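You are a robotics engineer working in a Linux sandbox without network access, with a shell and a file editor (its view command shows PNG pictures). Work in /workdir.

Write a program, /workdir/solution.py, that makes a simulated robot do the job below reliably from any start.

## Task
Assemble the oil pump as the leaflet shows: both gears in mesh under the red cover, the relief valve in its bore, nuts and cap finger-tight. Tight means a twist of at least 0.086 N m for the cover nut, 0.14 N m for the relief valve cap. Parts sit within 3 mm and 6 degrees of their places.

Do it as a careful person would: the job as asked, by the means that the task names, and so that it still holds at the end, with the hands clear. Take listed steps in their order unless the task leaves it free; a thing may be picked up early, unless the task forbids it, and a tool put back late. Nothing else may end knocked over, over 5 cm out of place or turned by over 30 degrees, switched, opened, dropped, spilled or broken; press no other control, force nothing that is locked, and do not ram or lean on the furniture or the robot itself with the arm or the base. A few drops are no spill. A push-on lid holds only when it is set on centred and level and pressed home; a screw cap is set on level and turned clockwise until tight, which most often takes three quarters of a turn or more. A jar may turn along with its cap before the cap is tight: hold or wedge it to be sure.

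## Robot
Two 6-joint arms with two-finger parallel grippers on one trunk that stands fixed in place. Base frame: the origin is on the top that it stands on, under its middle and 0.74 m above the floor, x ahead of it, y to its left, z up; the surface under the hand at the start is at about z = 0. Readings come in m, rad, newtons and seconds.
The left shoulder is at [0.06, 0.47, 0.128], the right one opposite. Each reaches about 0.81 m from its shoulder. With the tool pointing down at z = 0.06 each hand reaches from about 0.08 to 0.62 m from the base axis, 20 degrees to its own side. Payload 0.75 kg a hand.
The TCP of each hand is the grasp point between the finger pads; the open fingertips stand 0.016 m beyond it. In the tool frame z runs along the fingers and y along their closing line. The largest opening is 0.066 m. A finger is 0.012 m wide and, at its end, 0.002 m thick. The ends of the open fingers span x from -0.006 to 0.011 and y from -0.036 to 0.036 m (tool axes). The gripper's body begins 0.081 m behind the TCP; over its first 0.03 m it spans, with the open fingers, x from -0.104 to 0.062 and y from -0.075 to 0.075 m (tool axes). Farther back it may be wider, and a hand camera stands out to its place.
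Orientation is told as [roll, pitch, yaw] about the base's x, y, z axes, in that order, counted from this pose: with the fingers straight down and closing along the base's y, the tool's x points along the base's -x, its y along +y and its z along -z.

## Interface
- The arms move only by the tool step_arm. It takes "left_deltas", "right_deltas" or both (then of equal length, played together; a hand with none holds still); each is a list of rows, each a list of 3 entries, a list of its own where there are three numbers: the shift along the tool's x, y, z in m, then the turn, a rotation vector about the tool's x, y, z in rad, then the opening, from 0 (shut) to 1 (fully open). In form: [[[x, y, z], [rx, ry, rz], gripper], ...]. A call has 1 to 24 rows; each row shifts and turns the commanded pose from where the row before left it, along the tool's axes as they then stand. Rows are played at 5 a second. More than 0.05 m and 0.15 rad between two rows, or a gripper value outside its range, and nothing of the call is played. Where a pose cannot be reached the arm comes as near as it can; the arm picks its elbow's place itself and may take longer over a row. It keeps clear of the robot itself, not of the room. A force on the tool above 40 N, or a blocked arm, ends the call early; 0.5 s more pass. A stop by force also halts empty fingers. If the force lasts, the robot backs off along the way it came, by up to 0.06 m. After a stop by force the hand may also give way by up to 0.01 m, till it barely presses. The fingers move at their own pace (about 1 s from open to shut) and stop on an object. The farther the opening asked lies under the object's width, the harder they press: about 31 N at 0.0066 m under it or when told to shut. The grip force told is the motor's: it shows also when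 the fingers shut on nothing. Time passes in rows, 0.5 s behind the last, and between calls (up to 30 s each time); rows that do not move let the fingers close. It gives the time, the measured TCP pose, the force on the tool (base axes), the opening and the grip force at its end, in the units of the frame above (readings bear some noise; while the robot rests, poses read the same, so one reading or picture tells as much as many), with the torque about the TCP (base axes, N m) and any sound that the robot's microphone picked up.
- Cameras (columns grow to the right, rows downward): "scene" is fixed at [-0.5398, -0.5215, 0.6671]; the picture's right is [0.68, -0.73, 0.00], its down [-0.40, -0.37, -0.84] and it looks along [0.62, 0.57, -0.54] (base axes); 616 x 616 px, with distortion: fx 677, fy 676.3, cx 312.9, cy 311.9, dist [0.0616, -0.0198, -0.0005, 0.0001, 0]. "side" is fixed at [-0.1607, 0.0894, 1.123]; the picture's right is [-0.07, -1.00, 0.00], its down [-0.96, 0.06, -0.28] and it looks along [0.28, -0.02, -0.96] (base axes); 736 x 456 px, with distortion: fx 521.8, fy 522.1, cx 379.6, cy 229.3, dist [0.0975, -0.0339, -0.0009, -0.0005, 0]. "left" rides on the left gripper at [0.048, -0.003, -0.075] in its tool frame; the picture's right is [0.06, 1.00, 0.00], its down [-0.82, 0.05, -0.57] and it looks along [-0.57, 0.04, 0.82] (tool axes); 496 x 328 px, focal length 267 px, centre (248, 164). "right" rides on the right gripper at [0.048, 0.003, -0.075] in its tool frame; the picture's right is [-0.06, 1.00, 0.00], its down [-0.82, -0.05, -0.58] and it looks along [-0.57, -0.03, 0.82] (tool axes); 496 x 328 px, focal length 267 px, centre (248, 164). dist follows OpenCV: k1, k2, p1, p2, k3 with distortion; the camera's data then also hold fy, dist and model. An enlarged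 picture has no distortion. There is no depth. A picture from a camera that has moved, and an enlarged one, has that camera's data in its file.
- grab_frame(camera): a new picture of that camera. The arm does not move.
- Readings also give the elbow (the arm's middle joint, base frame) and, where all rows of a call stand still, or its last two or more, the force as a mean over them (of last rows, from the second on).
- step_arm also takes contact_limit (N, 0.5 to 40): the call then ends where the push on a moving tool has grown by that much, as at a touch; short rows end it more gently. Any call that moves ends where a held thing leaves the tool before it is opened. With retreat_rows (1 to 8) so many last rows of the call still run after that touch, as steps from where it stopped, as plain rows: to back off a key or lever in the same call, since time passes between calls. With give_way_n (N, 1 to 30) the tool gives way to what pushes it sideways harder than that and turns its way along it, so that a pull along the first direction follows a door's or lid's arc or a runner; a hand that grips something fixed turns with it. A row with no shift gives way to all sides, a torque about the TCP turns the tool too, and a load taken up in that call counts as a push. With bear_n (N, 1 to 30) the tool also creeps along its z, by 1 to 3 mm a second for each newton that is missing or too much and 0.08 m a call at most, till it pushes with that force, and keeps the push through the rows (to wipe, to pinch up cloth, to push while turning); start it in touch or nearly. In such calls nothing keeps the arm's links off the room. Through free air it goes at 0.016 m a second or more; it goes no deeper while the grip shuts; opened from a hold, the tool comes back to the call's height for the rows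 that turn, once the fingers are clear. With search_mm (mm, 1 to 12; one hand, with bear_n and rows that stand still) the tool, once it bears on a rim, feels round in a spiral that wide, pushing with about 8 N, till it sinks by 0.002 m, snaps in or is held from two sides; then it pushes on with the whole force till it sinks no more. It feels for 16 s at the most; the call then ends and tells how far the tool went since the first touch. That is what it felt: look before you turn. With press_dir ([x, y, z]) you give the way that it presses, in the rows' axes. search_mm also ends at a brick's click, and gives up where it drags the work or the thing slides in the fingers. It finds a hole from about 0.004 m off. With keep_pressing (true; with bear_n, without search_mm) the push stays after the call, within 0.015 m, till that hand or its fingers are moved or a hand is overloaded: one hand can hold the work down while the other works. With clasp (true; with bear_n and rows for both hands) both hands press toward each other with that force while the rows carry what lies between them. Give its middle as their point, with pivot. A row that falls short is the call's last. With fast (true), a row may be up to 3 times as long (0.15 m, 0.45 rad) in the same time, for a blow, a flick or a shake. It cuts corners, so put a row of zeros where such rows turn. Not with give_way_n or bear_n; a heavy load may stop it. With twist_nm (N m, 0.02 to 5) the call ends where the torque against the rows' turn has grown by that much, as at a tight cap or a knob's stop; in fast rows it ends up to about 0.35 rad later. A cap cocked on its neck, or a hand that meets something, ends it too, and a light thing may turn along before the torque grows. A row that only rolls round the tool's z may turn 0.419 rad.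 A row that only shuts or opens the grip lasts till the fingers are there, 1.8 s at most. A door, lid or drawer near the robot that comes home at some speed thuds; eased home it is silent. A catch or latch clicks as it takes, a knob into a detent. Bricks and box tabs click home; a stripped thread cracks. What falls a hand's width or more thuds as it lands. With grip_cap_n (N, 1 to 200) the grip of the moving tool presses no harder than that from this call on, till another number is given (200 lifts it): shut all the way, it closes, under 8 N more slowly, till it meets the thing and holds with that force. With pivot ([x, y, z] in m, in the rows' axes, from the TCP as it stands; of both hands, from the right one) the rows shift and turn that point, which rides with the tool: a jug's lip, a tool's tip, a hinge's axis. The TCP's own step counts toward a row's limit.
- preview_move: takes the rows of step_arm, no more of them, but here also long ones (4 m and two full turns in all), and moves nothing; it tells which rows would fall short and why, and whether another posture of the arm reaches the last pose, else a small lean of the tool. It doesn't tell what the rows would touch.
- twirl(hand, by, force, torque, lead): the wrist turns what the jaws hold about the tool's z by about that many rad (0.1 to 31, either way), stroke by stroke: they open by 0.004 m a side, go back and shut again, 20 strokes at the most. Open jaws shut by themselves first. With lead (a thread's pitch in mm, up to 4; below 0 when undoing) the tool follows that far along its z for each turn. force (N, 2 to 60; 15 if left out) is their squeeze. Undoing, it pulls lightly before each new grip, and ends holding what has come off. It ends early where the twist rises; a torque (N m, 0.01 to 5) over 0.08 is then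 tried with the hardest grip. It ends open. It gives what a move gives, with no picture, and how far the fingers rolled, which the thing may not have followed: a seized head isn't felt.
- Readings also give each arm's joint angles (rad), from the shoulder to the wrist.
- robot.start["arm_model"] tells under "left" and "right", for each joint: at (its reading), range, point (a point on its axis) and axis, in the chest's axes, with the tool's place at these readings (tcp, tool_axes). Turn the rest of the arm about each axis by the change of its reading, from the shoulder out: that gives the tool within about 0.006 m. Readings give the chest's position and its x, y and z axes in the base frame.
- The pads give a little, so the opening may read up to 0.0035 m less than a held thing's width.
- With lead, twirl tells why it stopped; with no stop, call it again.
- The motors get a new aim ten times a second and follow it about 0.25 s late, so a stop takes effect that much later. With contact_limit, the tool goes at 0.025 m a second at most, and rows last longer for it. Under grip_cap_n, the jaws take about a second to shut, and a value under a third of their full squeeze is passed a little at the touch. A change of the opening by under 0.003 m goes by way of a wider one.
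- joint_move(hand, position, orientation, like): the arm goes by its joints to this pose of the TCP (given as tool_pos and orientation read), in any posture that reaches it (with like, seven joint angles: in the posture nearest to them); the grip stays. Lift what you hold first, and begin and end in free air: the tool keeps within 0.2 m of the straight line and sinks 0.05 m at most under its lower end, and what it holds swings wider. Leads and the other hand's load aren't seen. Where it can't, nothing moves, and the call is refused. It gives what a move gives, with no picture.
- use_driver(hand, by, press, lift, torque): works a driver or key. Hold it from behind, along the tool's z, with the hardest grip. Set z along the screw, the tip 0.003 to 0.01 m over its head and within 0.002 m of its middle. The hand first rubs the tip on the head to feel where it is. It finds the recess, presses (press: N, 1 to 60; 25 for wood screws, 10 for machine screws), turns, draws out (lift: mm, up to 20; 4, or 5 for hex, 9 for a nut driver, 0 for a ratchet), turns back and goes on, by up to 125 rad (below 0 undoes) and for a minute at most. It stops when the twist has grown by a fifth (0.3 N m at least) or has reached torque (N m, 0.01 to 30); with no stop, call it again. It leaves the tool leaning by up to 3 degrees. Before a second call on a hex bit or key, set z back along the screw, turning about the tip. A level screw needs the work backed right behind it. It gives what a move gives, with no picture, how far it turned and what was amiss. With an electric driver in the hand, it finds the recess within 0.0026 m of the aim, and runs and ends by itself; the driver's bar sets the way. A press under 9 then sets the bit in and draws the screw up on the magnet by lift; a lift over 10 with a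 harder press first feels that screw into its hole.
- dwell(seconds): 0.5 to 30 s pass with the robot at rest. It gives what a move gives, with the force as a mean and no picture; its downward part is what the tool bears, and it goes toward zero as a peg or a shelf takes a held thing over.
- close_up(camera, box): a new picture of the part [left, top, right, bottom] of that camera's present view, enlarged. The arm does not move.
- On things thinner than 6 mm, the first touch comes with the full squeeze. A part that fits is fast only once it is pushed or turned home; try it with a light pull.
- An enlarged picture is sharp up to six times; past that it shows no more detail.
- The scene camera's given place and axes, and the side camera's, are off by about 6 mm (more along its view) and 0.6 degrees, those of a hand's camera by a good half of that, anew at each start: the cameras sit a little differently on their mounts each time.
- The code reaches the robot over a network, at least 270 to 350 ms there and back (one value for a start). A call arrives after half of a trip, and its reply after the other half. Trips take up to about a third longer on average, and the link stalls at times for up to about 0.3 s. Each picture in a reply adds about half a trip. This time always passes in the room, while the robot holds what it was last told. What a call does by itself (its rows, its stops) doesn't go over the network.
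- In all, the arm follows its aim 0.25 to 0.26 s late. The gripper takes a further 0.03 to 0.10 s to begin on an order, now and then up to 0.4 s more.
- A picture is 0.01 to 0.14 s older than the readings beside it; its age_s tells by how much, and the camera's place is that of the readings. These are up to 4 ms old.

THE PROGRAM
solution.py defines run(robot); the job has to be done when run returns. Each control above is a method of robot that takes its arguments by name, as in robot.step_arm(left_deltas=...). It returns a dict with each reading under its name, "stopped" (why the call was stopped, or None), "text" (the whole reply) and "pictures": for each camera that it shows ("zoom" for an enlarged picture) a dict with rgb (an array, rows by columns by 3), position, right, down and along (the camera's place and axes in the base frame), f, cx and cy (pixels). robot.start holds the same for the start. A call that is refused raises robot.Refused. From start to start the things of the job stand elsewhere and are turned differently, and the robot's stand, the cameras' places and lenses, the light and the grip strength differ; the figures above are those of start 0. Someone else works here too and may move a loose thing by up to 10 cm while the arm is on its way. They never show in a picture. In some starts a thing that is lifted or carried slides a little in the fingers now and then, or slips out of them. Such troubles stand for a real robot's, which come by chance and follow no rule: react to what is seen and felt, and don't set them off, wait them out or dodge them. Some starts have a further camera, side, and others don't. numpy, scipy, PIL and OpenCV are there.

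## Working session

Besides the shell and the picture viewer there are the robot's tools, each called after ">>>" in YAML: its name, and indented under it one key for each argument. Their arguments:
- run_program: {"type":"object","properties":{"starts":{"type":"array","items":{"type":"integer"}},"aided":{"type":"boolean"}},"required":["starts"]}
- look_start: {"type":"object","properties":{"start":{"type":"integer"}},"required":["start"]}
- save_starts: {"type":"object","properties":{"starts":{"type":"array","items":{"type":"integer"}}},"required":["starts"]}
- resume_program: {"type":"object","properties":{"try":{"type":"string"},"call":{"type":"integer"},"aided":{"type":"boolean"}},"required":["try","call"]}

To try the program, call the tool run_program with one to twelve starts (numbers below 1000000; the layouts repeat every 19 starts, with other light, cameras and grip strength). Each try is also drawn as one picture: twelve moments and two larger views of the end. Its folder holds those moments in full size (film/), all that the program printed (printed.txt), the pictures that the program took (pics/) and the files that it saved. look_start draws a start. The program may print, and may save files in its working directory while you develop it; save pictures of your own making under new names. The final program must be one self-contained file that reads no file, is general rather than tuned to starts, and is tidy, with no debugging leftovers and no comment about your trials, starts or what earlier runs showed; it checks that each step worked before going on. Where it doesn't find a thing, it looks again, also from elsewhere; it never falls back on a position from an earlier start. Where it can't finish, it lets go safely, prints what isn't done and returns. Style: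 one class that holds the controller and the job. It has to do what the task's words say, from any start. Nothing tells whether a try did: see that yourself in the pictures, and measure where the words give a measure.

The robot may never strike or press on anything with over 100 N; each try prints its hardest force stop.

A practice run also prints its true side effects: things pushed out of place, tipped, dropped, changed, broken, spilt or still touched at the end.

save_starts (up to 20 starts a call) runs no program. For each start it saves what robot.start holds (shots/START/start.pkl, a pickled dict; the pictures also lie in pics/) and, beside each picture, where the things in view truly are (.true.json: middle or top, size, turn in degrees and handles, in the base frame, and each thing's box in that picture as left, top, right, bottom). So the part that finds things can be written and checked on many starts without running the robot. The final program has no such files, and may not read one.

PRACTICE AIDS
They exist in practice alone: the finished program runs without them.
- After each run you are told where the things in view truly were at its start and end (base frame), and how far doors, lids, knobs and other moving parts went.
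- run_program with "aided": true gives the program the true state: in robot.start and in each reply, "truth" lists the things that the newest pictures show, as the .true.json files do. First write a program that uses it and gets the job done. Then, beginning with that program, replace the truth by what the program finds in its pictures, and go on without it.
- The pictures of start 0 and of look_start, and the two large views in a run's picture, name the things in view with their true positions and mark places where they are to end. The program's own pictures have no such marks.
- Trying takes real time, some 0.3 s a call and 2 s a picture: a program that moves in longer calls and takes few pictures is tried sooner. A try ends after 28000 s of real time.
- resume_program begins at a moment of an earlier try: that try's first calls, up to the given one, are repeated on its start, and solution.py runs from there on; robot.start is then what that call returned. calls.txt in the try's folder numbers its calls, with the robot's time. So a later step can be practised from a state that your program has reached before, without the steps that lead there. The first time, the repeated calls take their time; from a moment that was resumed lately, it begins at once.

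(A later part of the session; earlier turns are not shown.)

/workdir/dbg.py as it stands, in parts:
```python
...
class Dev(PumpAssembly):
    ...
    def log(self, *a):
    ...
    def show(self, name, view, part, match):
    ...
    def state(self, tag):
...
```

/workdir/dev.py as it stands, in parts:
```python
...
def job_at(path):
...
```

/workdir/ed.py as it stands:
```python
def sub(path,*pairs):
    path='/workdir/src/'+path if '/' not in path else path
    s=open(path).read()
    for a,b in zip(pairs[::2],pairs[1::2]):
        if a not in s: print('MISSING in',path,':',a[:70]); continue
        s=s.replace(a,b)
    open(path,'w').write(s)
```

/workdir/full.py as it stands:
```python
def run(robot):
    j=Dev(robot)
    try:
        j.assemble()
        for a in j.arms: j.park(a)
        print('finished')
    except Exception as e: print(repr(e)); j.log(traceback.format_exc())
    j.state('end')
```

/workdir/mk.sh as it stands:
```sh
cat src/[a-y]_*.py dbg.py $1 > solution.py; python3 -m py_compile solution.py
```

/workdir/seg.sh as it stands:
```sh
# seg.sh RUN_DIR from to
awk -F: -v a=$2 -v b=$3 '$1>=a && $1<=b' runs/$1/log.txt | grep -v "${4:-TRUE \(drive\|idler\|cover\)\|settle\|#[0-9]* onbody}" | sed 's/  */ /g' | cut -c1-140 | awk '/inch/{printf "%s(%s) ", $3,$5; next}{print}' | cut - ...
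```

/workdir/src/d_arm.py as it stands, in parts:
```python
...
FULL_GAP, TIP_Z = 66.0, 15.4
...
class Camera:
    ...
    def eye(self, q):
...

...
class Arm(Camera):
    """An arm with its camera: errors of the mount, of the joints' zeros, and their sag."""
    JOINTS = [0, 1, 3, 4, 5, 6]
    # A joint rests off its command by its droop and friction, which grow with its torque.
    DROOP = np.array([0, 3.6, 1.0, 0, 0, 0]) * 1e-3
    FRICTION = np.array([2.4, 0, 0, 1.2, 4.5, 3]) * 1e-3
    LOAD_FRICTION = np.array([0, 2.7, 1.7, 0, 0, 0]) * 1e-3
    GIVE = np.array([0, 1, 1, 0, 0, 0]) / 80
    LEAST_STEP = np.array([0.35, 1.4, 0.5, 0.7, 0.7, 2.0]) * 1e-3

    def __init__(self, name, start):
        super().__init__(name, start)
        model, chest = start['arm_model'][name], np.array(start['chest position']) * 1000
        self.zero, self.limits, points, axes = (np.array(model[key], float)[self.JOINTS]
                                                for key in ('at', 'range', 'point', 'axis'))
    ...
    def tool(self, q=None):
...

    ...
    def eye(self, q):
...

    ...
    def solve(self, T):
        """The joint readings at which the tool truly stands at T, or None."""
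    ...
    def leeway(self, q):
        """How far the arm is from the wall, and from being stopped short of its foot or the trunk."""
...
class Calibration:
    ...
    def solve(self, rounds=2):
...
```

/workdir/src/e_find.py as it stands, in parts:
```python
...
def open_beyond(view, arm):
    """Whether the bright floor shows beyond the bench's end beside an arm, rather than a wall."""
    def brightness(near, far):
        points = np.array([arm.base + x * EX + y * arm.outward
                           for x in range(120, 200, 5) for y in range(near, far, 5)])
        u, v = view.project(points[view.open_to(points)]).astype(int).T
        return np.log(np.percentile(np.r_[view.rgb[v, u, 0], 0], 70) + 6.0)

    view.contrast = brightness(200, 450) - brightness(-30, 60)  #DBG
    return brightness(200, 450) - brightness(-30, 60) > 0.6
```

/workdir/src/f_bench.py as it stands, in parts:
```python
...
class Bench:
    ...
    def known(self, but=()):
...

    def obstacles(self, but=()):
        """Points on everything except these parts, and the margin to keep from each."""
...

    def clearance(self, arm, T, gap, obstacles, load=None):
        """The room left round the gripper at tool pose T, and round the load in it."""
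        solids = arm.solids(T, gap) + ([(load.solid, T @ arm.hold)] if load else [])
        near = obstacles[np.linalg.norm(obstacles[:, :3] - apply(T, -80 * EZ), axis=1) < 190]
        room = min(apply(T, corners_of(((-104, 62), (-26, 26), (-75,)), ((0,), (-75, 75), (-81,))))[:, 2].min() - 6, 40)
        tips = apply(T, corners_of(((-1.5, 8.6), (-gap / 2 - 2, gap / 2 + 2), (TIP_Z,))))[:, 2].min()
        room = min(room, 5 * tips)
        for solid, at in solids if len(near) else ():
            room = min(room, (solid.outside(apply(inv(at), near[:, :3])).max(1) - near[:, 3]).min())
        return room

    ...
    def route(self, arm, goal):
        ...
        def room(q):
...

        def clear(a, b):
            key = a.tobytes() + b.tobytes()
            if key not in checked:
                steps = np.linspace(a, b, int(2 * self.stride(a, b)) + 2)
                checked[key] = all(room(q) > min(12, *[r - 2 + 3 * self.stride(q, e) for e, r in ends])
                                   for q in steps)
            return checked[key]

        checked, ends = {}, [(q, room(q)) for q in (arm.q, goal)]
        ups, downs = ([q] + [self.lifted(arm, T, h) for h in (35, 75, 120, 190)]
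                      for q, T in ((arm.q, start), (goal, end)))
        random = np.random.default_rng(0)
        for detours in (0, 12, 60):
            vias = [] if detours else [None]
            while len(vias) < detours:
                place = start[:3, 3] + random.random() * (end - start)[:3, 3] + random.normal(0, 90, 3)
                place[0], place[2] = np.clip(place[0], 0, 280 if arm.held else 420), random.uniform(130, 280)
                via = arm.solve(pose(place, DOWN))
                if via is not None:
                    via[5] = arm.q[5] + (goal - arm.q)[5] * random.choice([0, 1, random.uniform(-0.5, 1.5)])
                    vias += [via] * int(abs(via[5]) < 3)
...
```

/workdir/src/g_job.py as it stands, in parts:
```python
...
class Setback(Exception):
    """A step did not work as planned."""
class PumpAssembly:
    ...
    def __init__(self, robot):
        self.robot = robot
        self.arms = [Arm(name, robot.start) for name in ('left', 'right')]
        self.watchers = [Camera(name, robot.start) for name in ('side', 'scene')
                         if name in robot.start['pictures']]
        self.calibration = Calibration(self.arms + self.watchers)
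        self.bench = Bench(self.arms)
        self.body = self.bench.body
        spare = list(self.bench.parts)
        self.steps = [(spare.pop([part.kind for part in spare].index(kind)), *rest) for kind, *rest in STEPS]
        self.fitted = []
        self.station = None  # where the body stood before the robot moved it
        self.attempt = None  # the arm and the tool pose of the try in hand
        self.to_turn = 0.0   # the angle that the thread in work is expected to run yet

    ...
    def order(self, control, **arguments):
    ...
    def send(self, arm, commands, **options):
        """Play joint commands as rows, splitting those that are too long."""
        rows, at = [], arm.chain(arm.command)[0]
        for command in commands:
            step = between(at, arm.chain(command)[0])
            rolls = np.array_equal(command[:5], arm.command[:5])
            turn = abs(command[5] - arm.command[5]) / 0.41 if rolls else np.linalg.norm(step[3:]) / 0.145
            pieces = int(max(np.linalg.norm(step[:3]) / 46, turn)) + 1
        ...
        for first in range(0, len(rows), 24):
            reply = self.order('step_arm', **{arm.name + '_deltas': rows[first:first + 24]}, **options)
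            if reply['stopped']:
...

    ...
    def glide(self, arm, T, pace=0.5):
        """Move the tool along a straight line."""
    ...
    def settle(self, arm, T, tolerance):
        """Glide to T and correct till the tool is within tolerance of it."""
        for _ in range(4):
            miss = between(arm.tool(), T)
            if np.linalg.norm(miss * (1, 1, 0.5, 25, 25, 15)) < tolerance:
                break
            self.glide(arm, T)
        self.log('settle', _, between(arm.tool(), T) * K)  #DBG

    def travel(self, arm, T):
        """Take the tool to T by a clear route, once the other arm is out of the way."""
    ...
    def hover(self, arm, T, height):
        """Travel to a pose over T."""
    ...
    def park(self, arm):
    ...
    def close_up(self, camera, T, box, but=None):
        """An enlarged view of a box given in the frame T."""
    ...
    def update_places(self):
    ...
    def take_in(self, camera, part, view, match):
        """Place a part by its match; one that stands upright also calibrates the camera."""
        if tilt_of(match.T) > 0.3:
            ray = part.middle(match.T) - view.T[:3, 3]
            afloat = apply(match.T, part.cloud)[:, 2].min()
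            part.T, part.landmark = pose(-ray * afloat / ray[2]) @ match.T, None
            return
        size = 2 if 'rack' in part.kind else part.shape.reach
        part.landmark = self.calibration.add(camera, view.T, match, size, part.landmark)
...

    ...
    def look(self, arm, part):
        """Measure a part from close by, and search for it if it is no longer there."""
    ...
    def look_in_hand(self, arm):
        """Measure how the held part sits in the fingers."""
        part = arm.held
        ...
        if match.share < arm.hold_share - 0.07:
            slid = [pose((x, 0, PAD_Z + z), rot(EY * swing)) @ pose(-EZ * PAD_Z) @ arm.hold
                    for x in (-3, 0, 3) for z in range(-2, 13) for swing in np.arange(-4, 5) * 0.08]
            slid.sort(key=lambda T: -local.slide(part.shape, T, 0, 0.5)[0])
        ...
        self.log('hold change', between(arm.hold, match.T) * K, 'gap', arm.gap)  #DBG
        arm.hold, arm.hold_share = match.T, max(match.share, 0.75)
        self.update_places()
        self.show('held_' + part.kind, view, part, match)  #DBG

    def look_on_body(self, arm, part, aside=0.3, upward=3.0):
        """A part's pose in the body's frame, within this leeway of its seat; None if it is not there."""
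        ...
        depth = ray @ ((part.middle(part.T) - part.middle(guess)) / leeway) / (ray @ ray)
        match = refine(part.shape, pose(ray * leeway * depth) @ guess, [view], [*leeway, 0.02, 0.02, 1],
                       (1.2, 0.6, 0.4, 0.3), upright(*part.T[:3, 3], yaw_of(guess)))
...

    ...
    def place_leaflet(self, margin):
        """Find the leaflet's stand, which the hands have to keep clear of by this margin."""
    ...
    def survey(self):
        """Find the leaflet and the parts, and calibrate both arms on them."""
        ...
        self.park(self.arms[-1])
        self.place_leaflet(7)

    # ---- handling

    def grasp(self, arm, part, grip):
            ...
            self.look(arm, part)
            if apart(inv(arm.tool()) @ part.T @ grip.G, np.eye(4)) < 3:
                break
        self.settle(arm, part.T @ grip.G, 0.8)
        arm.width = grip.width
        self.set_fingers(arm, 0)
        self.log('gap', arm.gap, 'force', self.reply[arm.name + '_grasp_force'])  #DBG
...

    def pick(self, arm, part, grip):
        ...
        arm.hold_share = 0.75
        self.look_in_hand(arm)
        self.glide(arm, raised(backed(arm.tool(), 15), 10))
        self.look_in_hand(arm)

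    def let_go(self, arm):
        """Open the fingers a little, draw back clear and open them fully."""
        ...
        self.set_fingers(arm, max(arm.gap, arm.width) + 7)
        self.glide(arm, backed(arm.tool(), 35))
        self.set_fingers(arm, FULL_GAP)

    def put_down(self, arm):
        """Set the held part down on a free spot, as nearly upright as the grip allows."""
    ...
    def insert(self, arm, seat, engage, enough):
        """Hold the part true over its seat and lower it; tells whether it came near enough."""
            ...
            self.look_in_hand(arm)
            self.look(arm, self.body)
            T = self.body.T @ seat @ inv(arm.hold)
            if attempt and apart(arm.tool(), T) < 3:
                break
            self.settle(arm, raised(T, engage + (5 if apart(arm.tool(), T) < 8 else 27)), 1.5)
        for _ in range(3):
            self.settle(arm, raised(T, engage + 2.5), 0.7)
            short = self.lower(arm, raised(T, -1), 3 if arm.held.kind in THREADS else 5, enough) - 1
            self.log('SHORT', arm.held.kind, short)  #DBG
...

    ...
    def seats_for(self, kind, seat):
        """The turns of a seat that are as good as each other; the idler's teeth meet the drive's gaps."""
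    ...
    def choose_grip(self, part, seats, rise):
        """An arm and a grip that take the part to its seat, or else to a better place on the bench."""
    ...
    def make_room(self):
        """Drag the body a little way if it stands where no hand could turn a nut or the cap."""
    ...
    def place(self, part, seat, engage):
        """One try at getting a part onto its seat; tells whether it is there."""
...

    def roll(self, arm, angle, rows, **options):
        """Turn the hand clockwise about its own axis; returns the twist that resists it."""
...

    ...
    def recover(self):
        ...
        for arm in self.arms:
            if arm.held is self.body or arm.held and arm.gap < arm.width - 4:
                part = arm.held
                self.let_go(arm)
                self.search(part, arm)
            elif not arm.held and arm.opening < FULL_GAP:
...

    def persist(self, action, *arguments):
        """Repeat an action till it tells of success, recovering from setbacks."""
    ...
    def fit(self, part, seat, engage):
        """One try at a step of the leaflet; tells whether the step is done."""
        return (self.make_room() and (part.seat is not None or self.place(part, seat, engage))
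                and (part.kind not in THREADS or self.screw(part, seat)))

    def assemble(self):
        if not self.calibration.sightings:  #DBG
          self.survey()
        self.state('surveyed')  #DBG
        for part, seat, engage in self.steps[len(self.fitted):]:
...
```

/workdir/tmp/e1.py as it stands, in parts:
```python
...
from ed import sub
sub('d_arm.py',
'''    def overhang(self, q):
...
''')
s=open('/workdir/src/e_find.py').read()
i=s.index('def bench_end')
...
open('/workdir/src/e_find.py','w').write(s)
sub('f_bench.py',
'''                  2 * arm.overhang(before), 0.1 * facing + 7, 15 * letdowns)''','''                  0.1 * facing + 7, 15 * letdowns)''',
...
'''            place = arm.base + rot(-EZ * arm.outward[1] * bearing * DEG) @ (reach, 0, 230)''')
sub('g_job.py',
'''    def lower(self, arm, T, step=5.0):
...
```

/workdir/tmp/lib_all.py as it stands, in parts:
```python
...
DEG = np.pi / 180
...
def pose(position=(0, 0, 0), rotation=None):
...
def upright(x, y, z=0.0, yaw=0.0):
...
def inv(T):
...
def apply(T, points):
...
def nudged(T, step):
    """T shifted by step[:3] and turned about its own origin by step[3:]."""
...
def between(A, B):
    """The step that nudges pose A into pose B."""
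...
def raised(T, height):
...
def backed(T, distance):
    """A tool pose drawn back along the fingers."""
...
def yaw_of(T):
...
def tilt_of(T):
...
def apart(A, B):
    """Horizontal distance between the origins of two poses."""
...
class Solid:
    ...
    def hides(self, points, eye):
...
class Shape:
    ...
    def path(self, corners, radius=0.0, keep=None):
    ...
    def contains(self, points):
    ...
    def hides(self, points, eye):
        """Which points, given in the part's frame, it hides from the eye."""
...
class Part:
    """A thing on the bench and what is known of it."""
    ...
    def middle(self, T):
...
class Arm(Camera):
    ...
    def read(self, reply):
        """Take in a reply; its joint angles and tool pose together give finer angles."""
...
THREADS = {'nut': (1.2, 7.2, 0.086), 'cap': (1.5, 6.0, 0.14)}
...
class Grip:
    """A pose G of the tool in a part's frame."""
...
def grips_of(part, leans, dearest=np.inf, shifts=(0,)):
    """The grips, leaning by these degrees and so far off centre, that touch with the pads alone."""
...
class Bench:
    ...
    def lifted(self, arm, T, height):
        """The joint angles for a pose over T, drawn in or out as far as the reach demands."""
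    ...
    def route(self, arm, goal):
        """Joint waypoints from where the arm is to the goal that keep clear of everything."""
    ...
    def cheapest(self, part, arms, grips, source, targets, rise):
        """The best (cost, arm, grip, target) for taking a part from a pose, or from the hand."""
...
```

```bash
cd /workdir && cat > tmp/e2.py <<'E'
import sys; sys.path.insert(0,'/workdir')
from ed import sub
sub('d_arm.py',"FRICTION = np.array([2.4, 0, 0, 1.2, 4.5, 3])","FRICTION = np.array([2.4, 5.5, 0, 1.2, 4.0, 3])","np.array([0, 2.7, 1.7, 0, 0, 0])","np.array([0, 1.8, 1.7, 0, 0, 0])")
sub('e_find.py',"brightness(200, 450) - brightness(-30, 60) > 0.6","brightness(200, 330, 90) - brightness(-30, 60, 60) > 0.5",
"brightness(200, 450) - brightness(-30, 60)","brightness(200, 330, 90) - brightness(-30, 60, 60)","def brightness(near, far):","def brightness(near, far, rank):","0], 70) + 6.0","0], rank) + 6.0",
"Whether the bright floor shows beyond","Whether the bright room shows beyond","rather than a wall","rather than a dim wall")
sub('f_bench.py','''    def clearance(self,''','''    def rested(self, part, T, eye):
        """A seen pose, moved along the line of sight till the part rests; and at what height."""
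        ray, afloat = part.middle(T) - eye, apply(T, part.cloud)[:, 2].min()
        things = [thing for thing in self.known([part]) if part is not self.body and 'rack' not in part.kind
                  and (thing is self.body or 'rack' in thing.kind or thing.seat is not None)]

        def at(height):
            return pose(ray * (height - afloat) / ray[2]) @ T

        def sunk(height):
            return sum(thing.shape.contains(apply(inv(thing.T) @ at(height), part.cloud)).mean() for thing in things)

        hidden = sum(thing.shape.hides(apply(inv(thing.T) @ at(0), part.cloud), apply(inv(thing.T), eye)).mean()
                     for thing in things)
        doubt = 2 - 0.4 * ray[2] / part.shape.reach
        if sunk(0) < 0.15 and hidden < 0.7 or afloat + doubt < 8:
            return at(0), 0
        heights = np.arange(max(afloat - doubt, 0), min(afloat + doubt, max(afloat, 80)), 0.5)
        height = min(heights, key=lambda height: sunk(height) + 0.004 * height)
        return at(height), height

    def clearance(self,''')
sub('g_job.py',
'''        for _ in range(4):
            miss = between(arm.tool(), T)
            if np.linalg.norm(miss * (1, 1, 0.5, 25, 25, 15)) < tolerance:
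                break
            self.glide(arm, T)
        self.log('settle', _,''','''        for tries in range(10):
            miss = between(arm.tool(), T)
            if np.linalg.norm(miss * (1, 1, 0.5, 25, 25, 15)) < tolerance + 0.13 * max(tries - 2, 0):
                break
            self.glide(arm, T)
        self.log('settle', tries,''',
'''        if tilt_of(match.T) > 0.3:
            ray = part.middle(match.T) - view.T[:3, 3]
            afloat = apply(match.T, part.cloud)[:, 2].min()
            part.T, part.landmark = pose(-ray * afloat / ray[2]) @ match.T, None
            return
''','''        T, height = self.bench.rested(part, match.T, view.T[:3, 3])
        if height or tilt_of(T) > (0.3 if part.kind != 'cover' or not self.surveyed else 0.09):
            part.T, part.landmark = T, None
            return
''',
'''        self.station = None ''','''        self.surveyed = False
        self.station = None ''',
'''        self.place_leaflet(7)
''','''        self.place_leaflet(7)
        self.surveyed = True
        return True
''',
'''        if not self.calibration.sightings:  #DBG
          self.survey()
''','''        if not self.surveyed:  #DBG
          self.persist(self.survey)
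''',
'''for z in range(-2, 13) for swing in np.arange(-4, 5) * 0.08]''','''for z in np.arange(-6, deep, 1.2) for swing in np.arange(-4, 5) * 0.08]''',
'''            slid = [pose(''','''            deep = TIP_Z - apply(arm.hold, part.cloud)[:, 2].min()
            slid = [pose(''',
'''        arm.hold, arm.hold_share = match.T, max(match.share, 0.75)
        self.update_places()
        self.show('held_' + part.kind, view, part, match)  #DBG
''','''        if match.share > 0.48:
            arm.hold, arm.hold_share = match.T, max(match.share, 0.75)
        self.update_places()
        self.show('held_' + part.kind, view, part, match)  #DBG
        return match.share > 0.48
''',
'"""Measure how the held part sits in the fingers."""','"""Measure how the held part sits in the fingers; False if that cannot be made out."""',
'aside=0.3, upward=3.0','aside=1.0, upward=2.0',
'[*leeway, 0.02, 0.02, 1]','[*leeway, 0.03, 0.03, 1]',
'''            if apart(inv(arm.tool()) @ part.T @ grip.G, np.eye(4)) < 3:
                break
''','''            if apart(inv(arm.tool()) @ part.T @ grip.G, np.eye(4)) < 3:
                break
        if self.bench.clearance(arm, part.T @ grip.G, grip.wide, self.bench.obstacles([part])) < -2:
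            raise Setback(f'there is no room for the fingers round the {part.kind}')
''',
'''        self.glide(arm, backed(arm.tool(), 35))
''','''        for T in (backed(arm.tool(), distance) for distance in (35, 25, 15)):
            q = arm.solve(T)
            if q is not None and arm.leeway(q) > 0:
                self.glide(arm, T)
                break
''',
'''            self.look_in_hand(arm)
            self.look(arm, self.body)
            T = self.body.T @ seat @ inv(arm.hold)
            if attempt''','''            if not self.look_in_hand(arm) and not self.look_in_hand(arm):
                self.put_down(arm)
                raise Setback('a part has shifted in the fingers')
            self.look(arm, self.body)
            T = self.body.T @ seat @ inv(arm.hold)
            if attempt''',
'''        self.look(arm, self.body)
        found = self.look_on_body(arm, part)
        if found is None or (found - part.seat)[2, 3] > 3.5:
            part.seat = None
            raise Setback(f'the {part.kind} is not on its seat')
        part.seat = upright(*part.seat[:3, 3], yaw_of(found))
        return True
''','''        self.inspect(arm, part)
        return True

    def inspect(self, arm, part):
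        """See that a part is on its seat, if need be from farther back and from the side."""
        seat, first = part.seat, arm.tool()
        try:
            for turn in (0, 0.6, -0.6):
                if turn:
                    self.hover(arm, nudged(first, np.r_[0, 0, 0, 0, 0, turn]), 25)
                self.look(arm, self.body)
                found = self.look_on_body(arm, part)
                if found is not None and (found - seat)[2, 3] < (6 if part.shape.reach < 8 else 3.5):
                    part.seat = upright(*seat[:3, 3], yaw_of(found))
                    return
            raise Setback(f'the {part.kind} is not on its seat')
        except Setback:
            part.seat = None
            raise
''')
E
python3 tmp/e2.py; grep -l "held thing left\|has left the fingers" runs/0*/log.txt; sh seg.sh 026_start16 100 116 'TRUE \(drive\|body\|nut\|cap\|plunger\)\|settle' 14;  sh seg.sh 026_start17 219 232 'TRUE \(drive\|body\|nut\|cap\|plunger\)\|settle' 20; grep -h -A3 "held thing left" runs/0{19,24}*/log.txt | cut -c1-140
```

```text
runs/012_start2/log.txt
runs/013_start2/log.txt
runs/014_start2/log.txt
runs/019_start2/log.txt
runs/019_start5/log.txt
runs/024_start1/log.txt
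runs/024_start3/log.txt
runs/026_start16/log.txt
runs/026_start17/log.txt
102:221/441 gap 12.4 force 20.2
103:221/442 TRUE idler [ 220. -378. 0.] 162.0 1
103:221/442 hold change [ 0.52 0.13 0.3 -0.55 0.32 0.24] gap 12.4
103:221/442 #44 held_idler share 0.767 450 T [ 219.82 -381.04 -0.3 ] yaw 18.3 tilt 0.6 lm None
105:223/445 TRUE idler [ 220. -378. 24.] 162.0 1
105:223/446 hold change [ 0.02 0. -0.05 -0.05 0.06 -0.07] gap 12.4
105:223/446 #45 held_idler share 0.799 447 T [ 219.24 -381.35 23.9 ] yaw 18.3 tilt 0.9 lm None
106:226/449 SETBACK the right arm was stopped: stopped in row 10 (right hand): the held thing left the tool; the commanded pose is now the m
109:232/454 SEARCH idler
110:232/455 TRUE idler [ 236. -298. 0.] 180.0 90
112:232/462 #46 found_idler share 0.683 524 T [ 235.56 -277.02 20.37] yaw 0.2 tilt 91.0 lm None
112:232/462 found by right [0.38 0.68 0.94 2.38]
112:232/463 PLAN idler inf None None True
112:232/464 PLAN idler 67.629 right 44.0 False
219:436/581 gap 56.0 force 27.3
220:436/582 TRUE cover [ 80. 140. 0.] -90.0 0
220:436/582 hold change [ 0.82 -0.38 -0.47 -0.18 0.36 0.48] gap 56.0
220:436/582 #69 held_cover share 0.945 473 T [ 79.62 138.45 -0.31] yaw -90.1 tilt 0.5 lm None
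222:439/585 TRUE cover [ 80. 137. 23.] -90.0 0
222:439/585 hold change [-0.02 -0.01 0.05 -0.02 -0. -0.01] gap 56.0
222:439/585 #70 held_cover share 0.93 473 T [ 79.62 134.52 22.9 ] yaw -90.2 tilt 0.7 lm None
223:442/588 SETBACK the right arm was stopped: stopped in row 10 (right hand): the held thing left the tool; the commanded pose is now the m
226:447/593 SEARCH cover
227:447/593 TRUE cover [82. 89. 0.] -130.0 0
227:447/593 TRUE spring [48. -4. -2.] -22.0 90
228:447/595 #71 found_cover share 0.941 273 T [82.48 87.27 -0.02] yaw -130.5 tilt 0.0 lm 13
228:447/595 found by right [0.39 0.94 1. 2.72]
228:447/596 PLAN cover 54.449 right 25.0 True
230:453/600 travel right 4 [71.67 76.89 86.38] [-1.6 2.66 6.91 1.19 -0.06 0.67]
231:453/601 #72 look_cover share 0.874 565 T [81.72 86.58 -0.37] yaw -130.5 tilt 0.0 lm 13
98:180/259 SETBACK the left arm was stopped: stopped in row 1 (left hand): the held thing left the tool; the commanded pose is now the measu
101:185/263 PLAN idler 9.647 left 0 True
103:188/265 travel left 4 [180.41 276.19 110.17] [-0.63  0.19 -0.87  0.08  0.13  0.24]
104:188/266     TRUE idler [179. 283.   0.] -42.0 0
--
118:207/281 SETBACK the left arm was stopped: stopped in row 14 (left hand): the held thing left the tool; the commanded pose is now the mea
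120:210/284 SEARCH cover
121:210/285     TRUE cover [121. 164.   0.] 153.0 0
122:210/287 #50 found_cover share 0.99 201 T [120.35 166.44  -0.04] yaw 153.4 tilt 0.0 lm 11
--
89:184/308 SETBACK the left arm was stopped: stopped in row 8 (left hand): the held thing left the tool; the commanded pose is now the measu
92:190/311 SEARCH idler
93:190/312     TRUE idler [263. 427.  -6.] 145.0 90
96:190/329 #42 found_idler share 0.868 612 T [240.51 405.8   20.52] yaw 146.0 tilt 91.2 lm None
```

```bash
cd /workdir && cat > tmp/e3.py <<'E'
import sys; sys.path.insert(0,'/workdir')
from ed import sub
s=open('/workdir/src/g_job.py').read()
i=s.index('        self.inspect(arm, part)'); k=s.index('    def roll(')
s=s[:i]+'''        return True

    def inspect(self, part, seat):
        """See that a part is on its seat or thread, if need be from other sides; returns its height."""
        arm = min(self.arms, key=lambda arm: apart(arm.tool(), part.T))
        rest = THREADS[part.kind][1] if part.kind in THREADS else 0
        for tries in range(3):
            if tries or apart(arm.tool(), part.T) > 35:
                grips = grips_of(part, (0, 15, -15), 30)
                _, arm, grip, T = self.bench.cheapest(part, self.arms, grips, None, [raised(part.T, 35)], 5)
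                if arm is None:
                    raise Setback(f'no hand can look at the {part.kind}')
                self.bench.letdowns.append((arm, T @ grip.G))
                self.travel(arm, T @ grip.G)
            self.look(arm, self.body)
            found = self.look_on_body(arm, part)
            height = np.inf if found is None else (found - seat)[2, 3]
            if height < rest + (6 if part.shape.reach < 8 else 3.5):
                astray = abs((found - part.seat)[2, 3]) > 2.5
                z = seat[2, 3] + np.clip(height, 0, rest) if astray else part.seat[2, 3]
                part.seat = upright(*seat[:2, 3], z, yaw_of(found))
                return height
        part.seat = None
        raise Setback(f'the {part.kind} is not on its seat')

'''+s[k:]
open('/workdir/src/g_job.py','w').write(s)
sub('g_job.py',
'''        self.look(arm, self.body)
        found = self.look_on_body(arm, part)
        return found is not None and (found - seat)[2, 3] < 2 and np.mean(twists[-3:]) >= enough
''','''        return self.inspect(part, seat) < 2.5 and np.mean(twists[-3:]) >= enough
''',
'''        return (self.make_room() and (part.seat is not None or self.place(part, seat, engage))
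                and (part.kind not in THREADS or self.screw(part, seat)))
''','''        if not self.make_room() or part.seat is None and not self.place(part, seat, engage):
            return False
        self.inspect(part, seat)
        return part.kind not in THREADS or self.screw(part, seat)
''',
'''            if arm.held is self.body or arm.held and arm.gap < arm.width - 4:
                part = arm.held
                self.let_go(arm)
''','''            if arm.held is self.body or arm.held and arm.gap < arm.width - 4:
                part = arm.held
                self.let_go(arm)
''')
E
python3 tmp/e3.py; cat > drop.py <<'E'
class Drop(Dev):
    def screw(self,part,seat): return True
    def pick(self,arm,part,grip):
        self.origin=(part.T@grip.G)[:3,3]; super().pick(arm,part,grip)
    def send(self,arm,commands,**o):
        if arm.held and arm.held is not self.body and len(commands)>8 and arm.held not in self.dropped and arm.opening==0:
            dist=self.rng.uniform(35,130)
            k=[i for i,c in enumerate(commands) if np.linalg.norm(arm.tool(c)[:3,3]-self.origin)>dist]
            if k and k[0]>0:
                self.dropped.append(arm.held); rows=[]; order=self.order
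                self.order=lambda c,**a:(rows.extend(a[arm.name+'_deltas']),dict(stopped=None))[1]
                super().send(arm,commands[:k[0]+3]); del self.order
                rows+=[[[0,0,0],[0,0,0],0] for _ in range(3)]
                for r in rows[k[0]:]: r[2]=min(1,(arm.width+5)/66)
                for f in range(0,len(rows),24): self.order('step_arm',**{arm.name+'_deltas':rows[f:f+24]})
                self.order('step_arm',**{arm.name+'_deltas':[[[0,0,0],[0,0,0],0]]*6})
                self.log('INDUCED',arm.held.kind,dist,arm.tool()[:3,3],arm.gap); arm.adrift=True; self.attempt=None
                raise Setback('induced drop')
        return super().send(arm,commands,**o)
    def persist(self,action,*a):
        try: super().persist(action,*a)
        except Setback as e:
            self.log('FAILED',a[0].kind,e); self.state('FAIL'); cv2.imwrite('fail_%d.jpg'%self.calls,self.close_up(self.watchers[0],np.eye(4),((-50,400),(-350,350),(0,))).rgb[:,:,::-1])
            for arm in self.arms:
                if arm.held: self.let_go(arm)
            self.failed=a[0]
    def assemble(self):
        self.persist(self.survey)
        for part,seat,engage in self.steps:
            self.failed=None; self.persist(self.fit,part,seat,engage)
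            if self.failed: part=Part(part.kind); part.seat=seat
            else: self.body.shape.riders += ((part.shape, part.seat),)
            self.fitted.append(part); self.state('DONE '+part.kind)
def run(robot):
    j=Drop(robot); j.dropped=[]; j.rng=np.random.default_rng(int(robot.start['pictures']['scene']['rgb'].sum()))
    try:
        j.assemble()
        for a in j.arms: j.park(a)
        print('finished')
    except Exception as e: print(repr(e)); j.log(traceback.format_exc())
    j.state('end')
E
cat > t27.py <<'E'
from dev import *
j=job_at(sorted(glob.glob('runs/026_start22/state_??.pkl.gz'))[-1]); print([p.kind for p in j.fitted])
part,seat,engage=j.steps[1]; part.T=upright(158.53,42.39,0,-60.4*DEG); j.log=lambda *a:None
a,g=j.choose_grip(part,j.seats_for('idler',seat),engage+27); a.held=part; a.hold=inv(g.G); a.width=13; a.gap=12.3; a.opening=0
a.q=a.solve(raised(part.T@g.G,25)); j.update_places()
T=j.bench.cheapest(part,[a],[Grip(g.G,13)],None,j.seats_for('idler',seat),engage+20)[3]; q=j.bench.lifted(a,T@g.G,engage+27); print(a.q,q,a.walled)
t=time.time(); print(j.bench.route(a,q),time.time()-t); ob=j.bench.obstacles([part])
for x in np.linspace(a.q,q,12): print(a.tool(x)[:3,3],a.leeway(x),j.bench.clearance(a,a.tool(x),12,ob,part))
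print([j.bench.lifted(a,a.tool(q),h) for h in (35,75,120,190)])
E
python3 t27.py
```

```text
['drive']
[1.36 0.65 1.09 0.04 1.42 0.22] [ 1.45 -0.15  2.12  0.04  1.18  1.56] True
None 11.481997728347778
[159.77  45.12  79.  ] 83.51139958901013 23.95569352607592
[152.58  29.77  88.81] 78.48351103322574 38.35643478324858
[145.43  13.09  97.49] 74.86045170039085 40
[138.36  -4.83 104.98] 72.81743908969946 40
[131.42 -23.9  111.21] 70.47491874546152 33.70572989239203
[124.65 -44.02 116.1 ] 70.25418332745762 33.89797524874862
[118.09 -65.09 119.61] 73.01744482457184 37.40703766068903
[111.77 -87.   121.68] 78.35276818345922 39.481941406198786
[ 105.72 -109.66  122.28] 87.09580441218338 22.321041705067273
[  99.98 -132.93  121.37] 99.0845685239803 20.32068128469784
[  94.58 -156.71  118.93] 86.67338673640006 0.8641846178298991
[  89.53 -180.87  114.94] 64.73234661398618 8.214725974383068
[array([ 1.45, -0.19,  2.04,  0.04,  1.31,  1.56]), array([ 1.45, -0.22,  1.93,  0.04,  1.44,  1.56]), array([ 1.45, -0.23,  1.79,  0.04,  1.59,  1.56]), array([ 1.45, -0.2 ,  1.53,  0.04,  1.83,  1.56])]
```

```bash
cd /workdir && cat > tmp/e4.py <<'E'
import sys; sys.path.insert(0,'/workdir')
from ed import sub
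sub('f_bench.py','''            key = a.tobytes() + b.tobytes()
''','''            key = a.tobytes(), b.tobytes(), wanted
''','room(q) > min(12, *[','room(q) > min(wanted, *[','for detours in (0, 12, 60):','for detours, wanted in ((0, 12), (12, 12), (0, 5), (60, 3)):')
E
python3 tmp/e4.py; python3 t27.py | head -3 | cut -c1-300; sh mk.sh drop.py
```

```text
['drive']
[1.36 0.65 1.09 0.04 1.42 0.22] [ 1.45 -0.15  2.12  0.04  1.18  1.56] True
[array([1.36, 0.65, 1.09, 0.04, 1.42, 0.22]), array([1.36, 0.65, 1.09, 0.04, 1.42, 0.22]), array([ 1.45, -0.19,  2.04,  0.04,  1.31,  1.56]), array([ 1.45, -0.15,  2.12,  0.04,  1.18,  1.56])] 2.564324378967285
```

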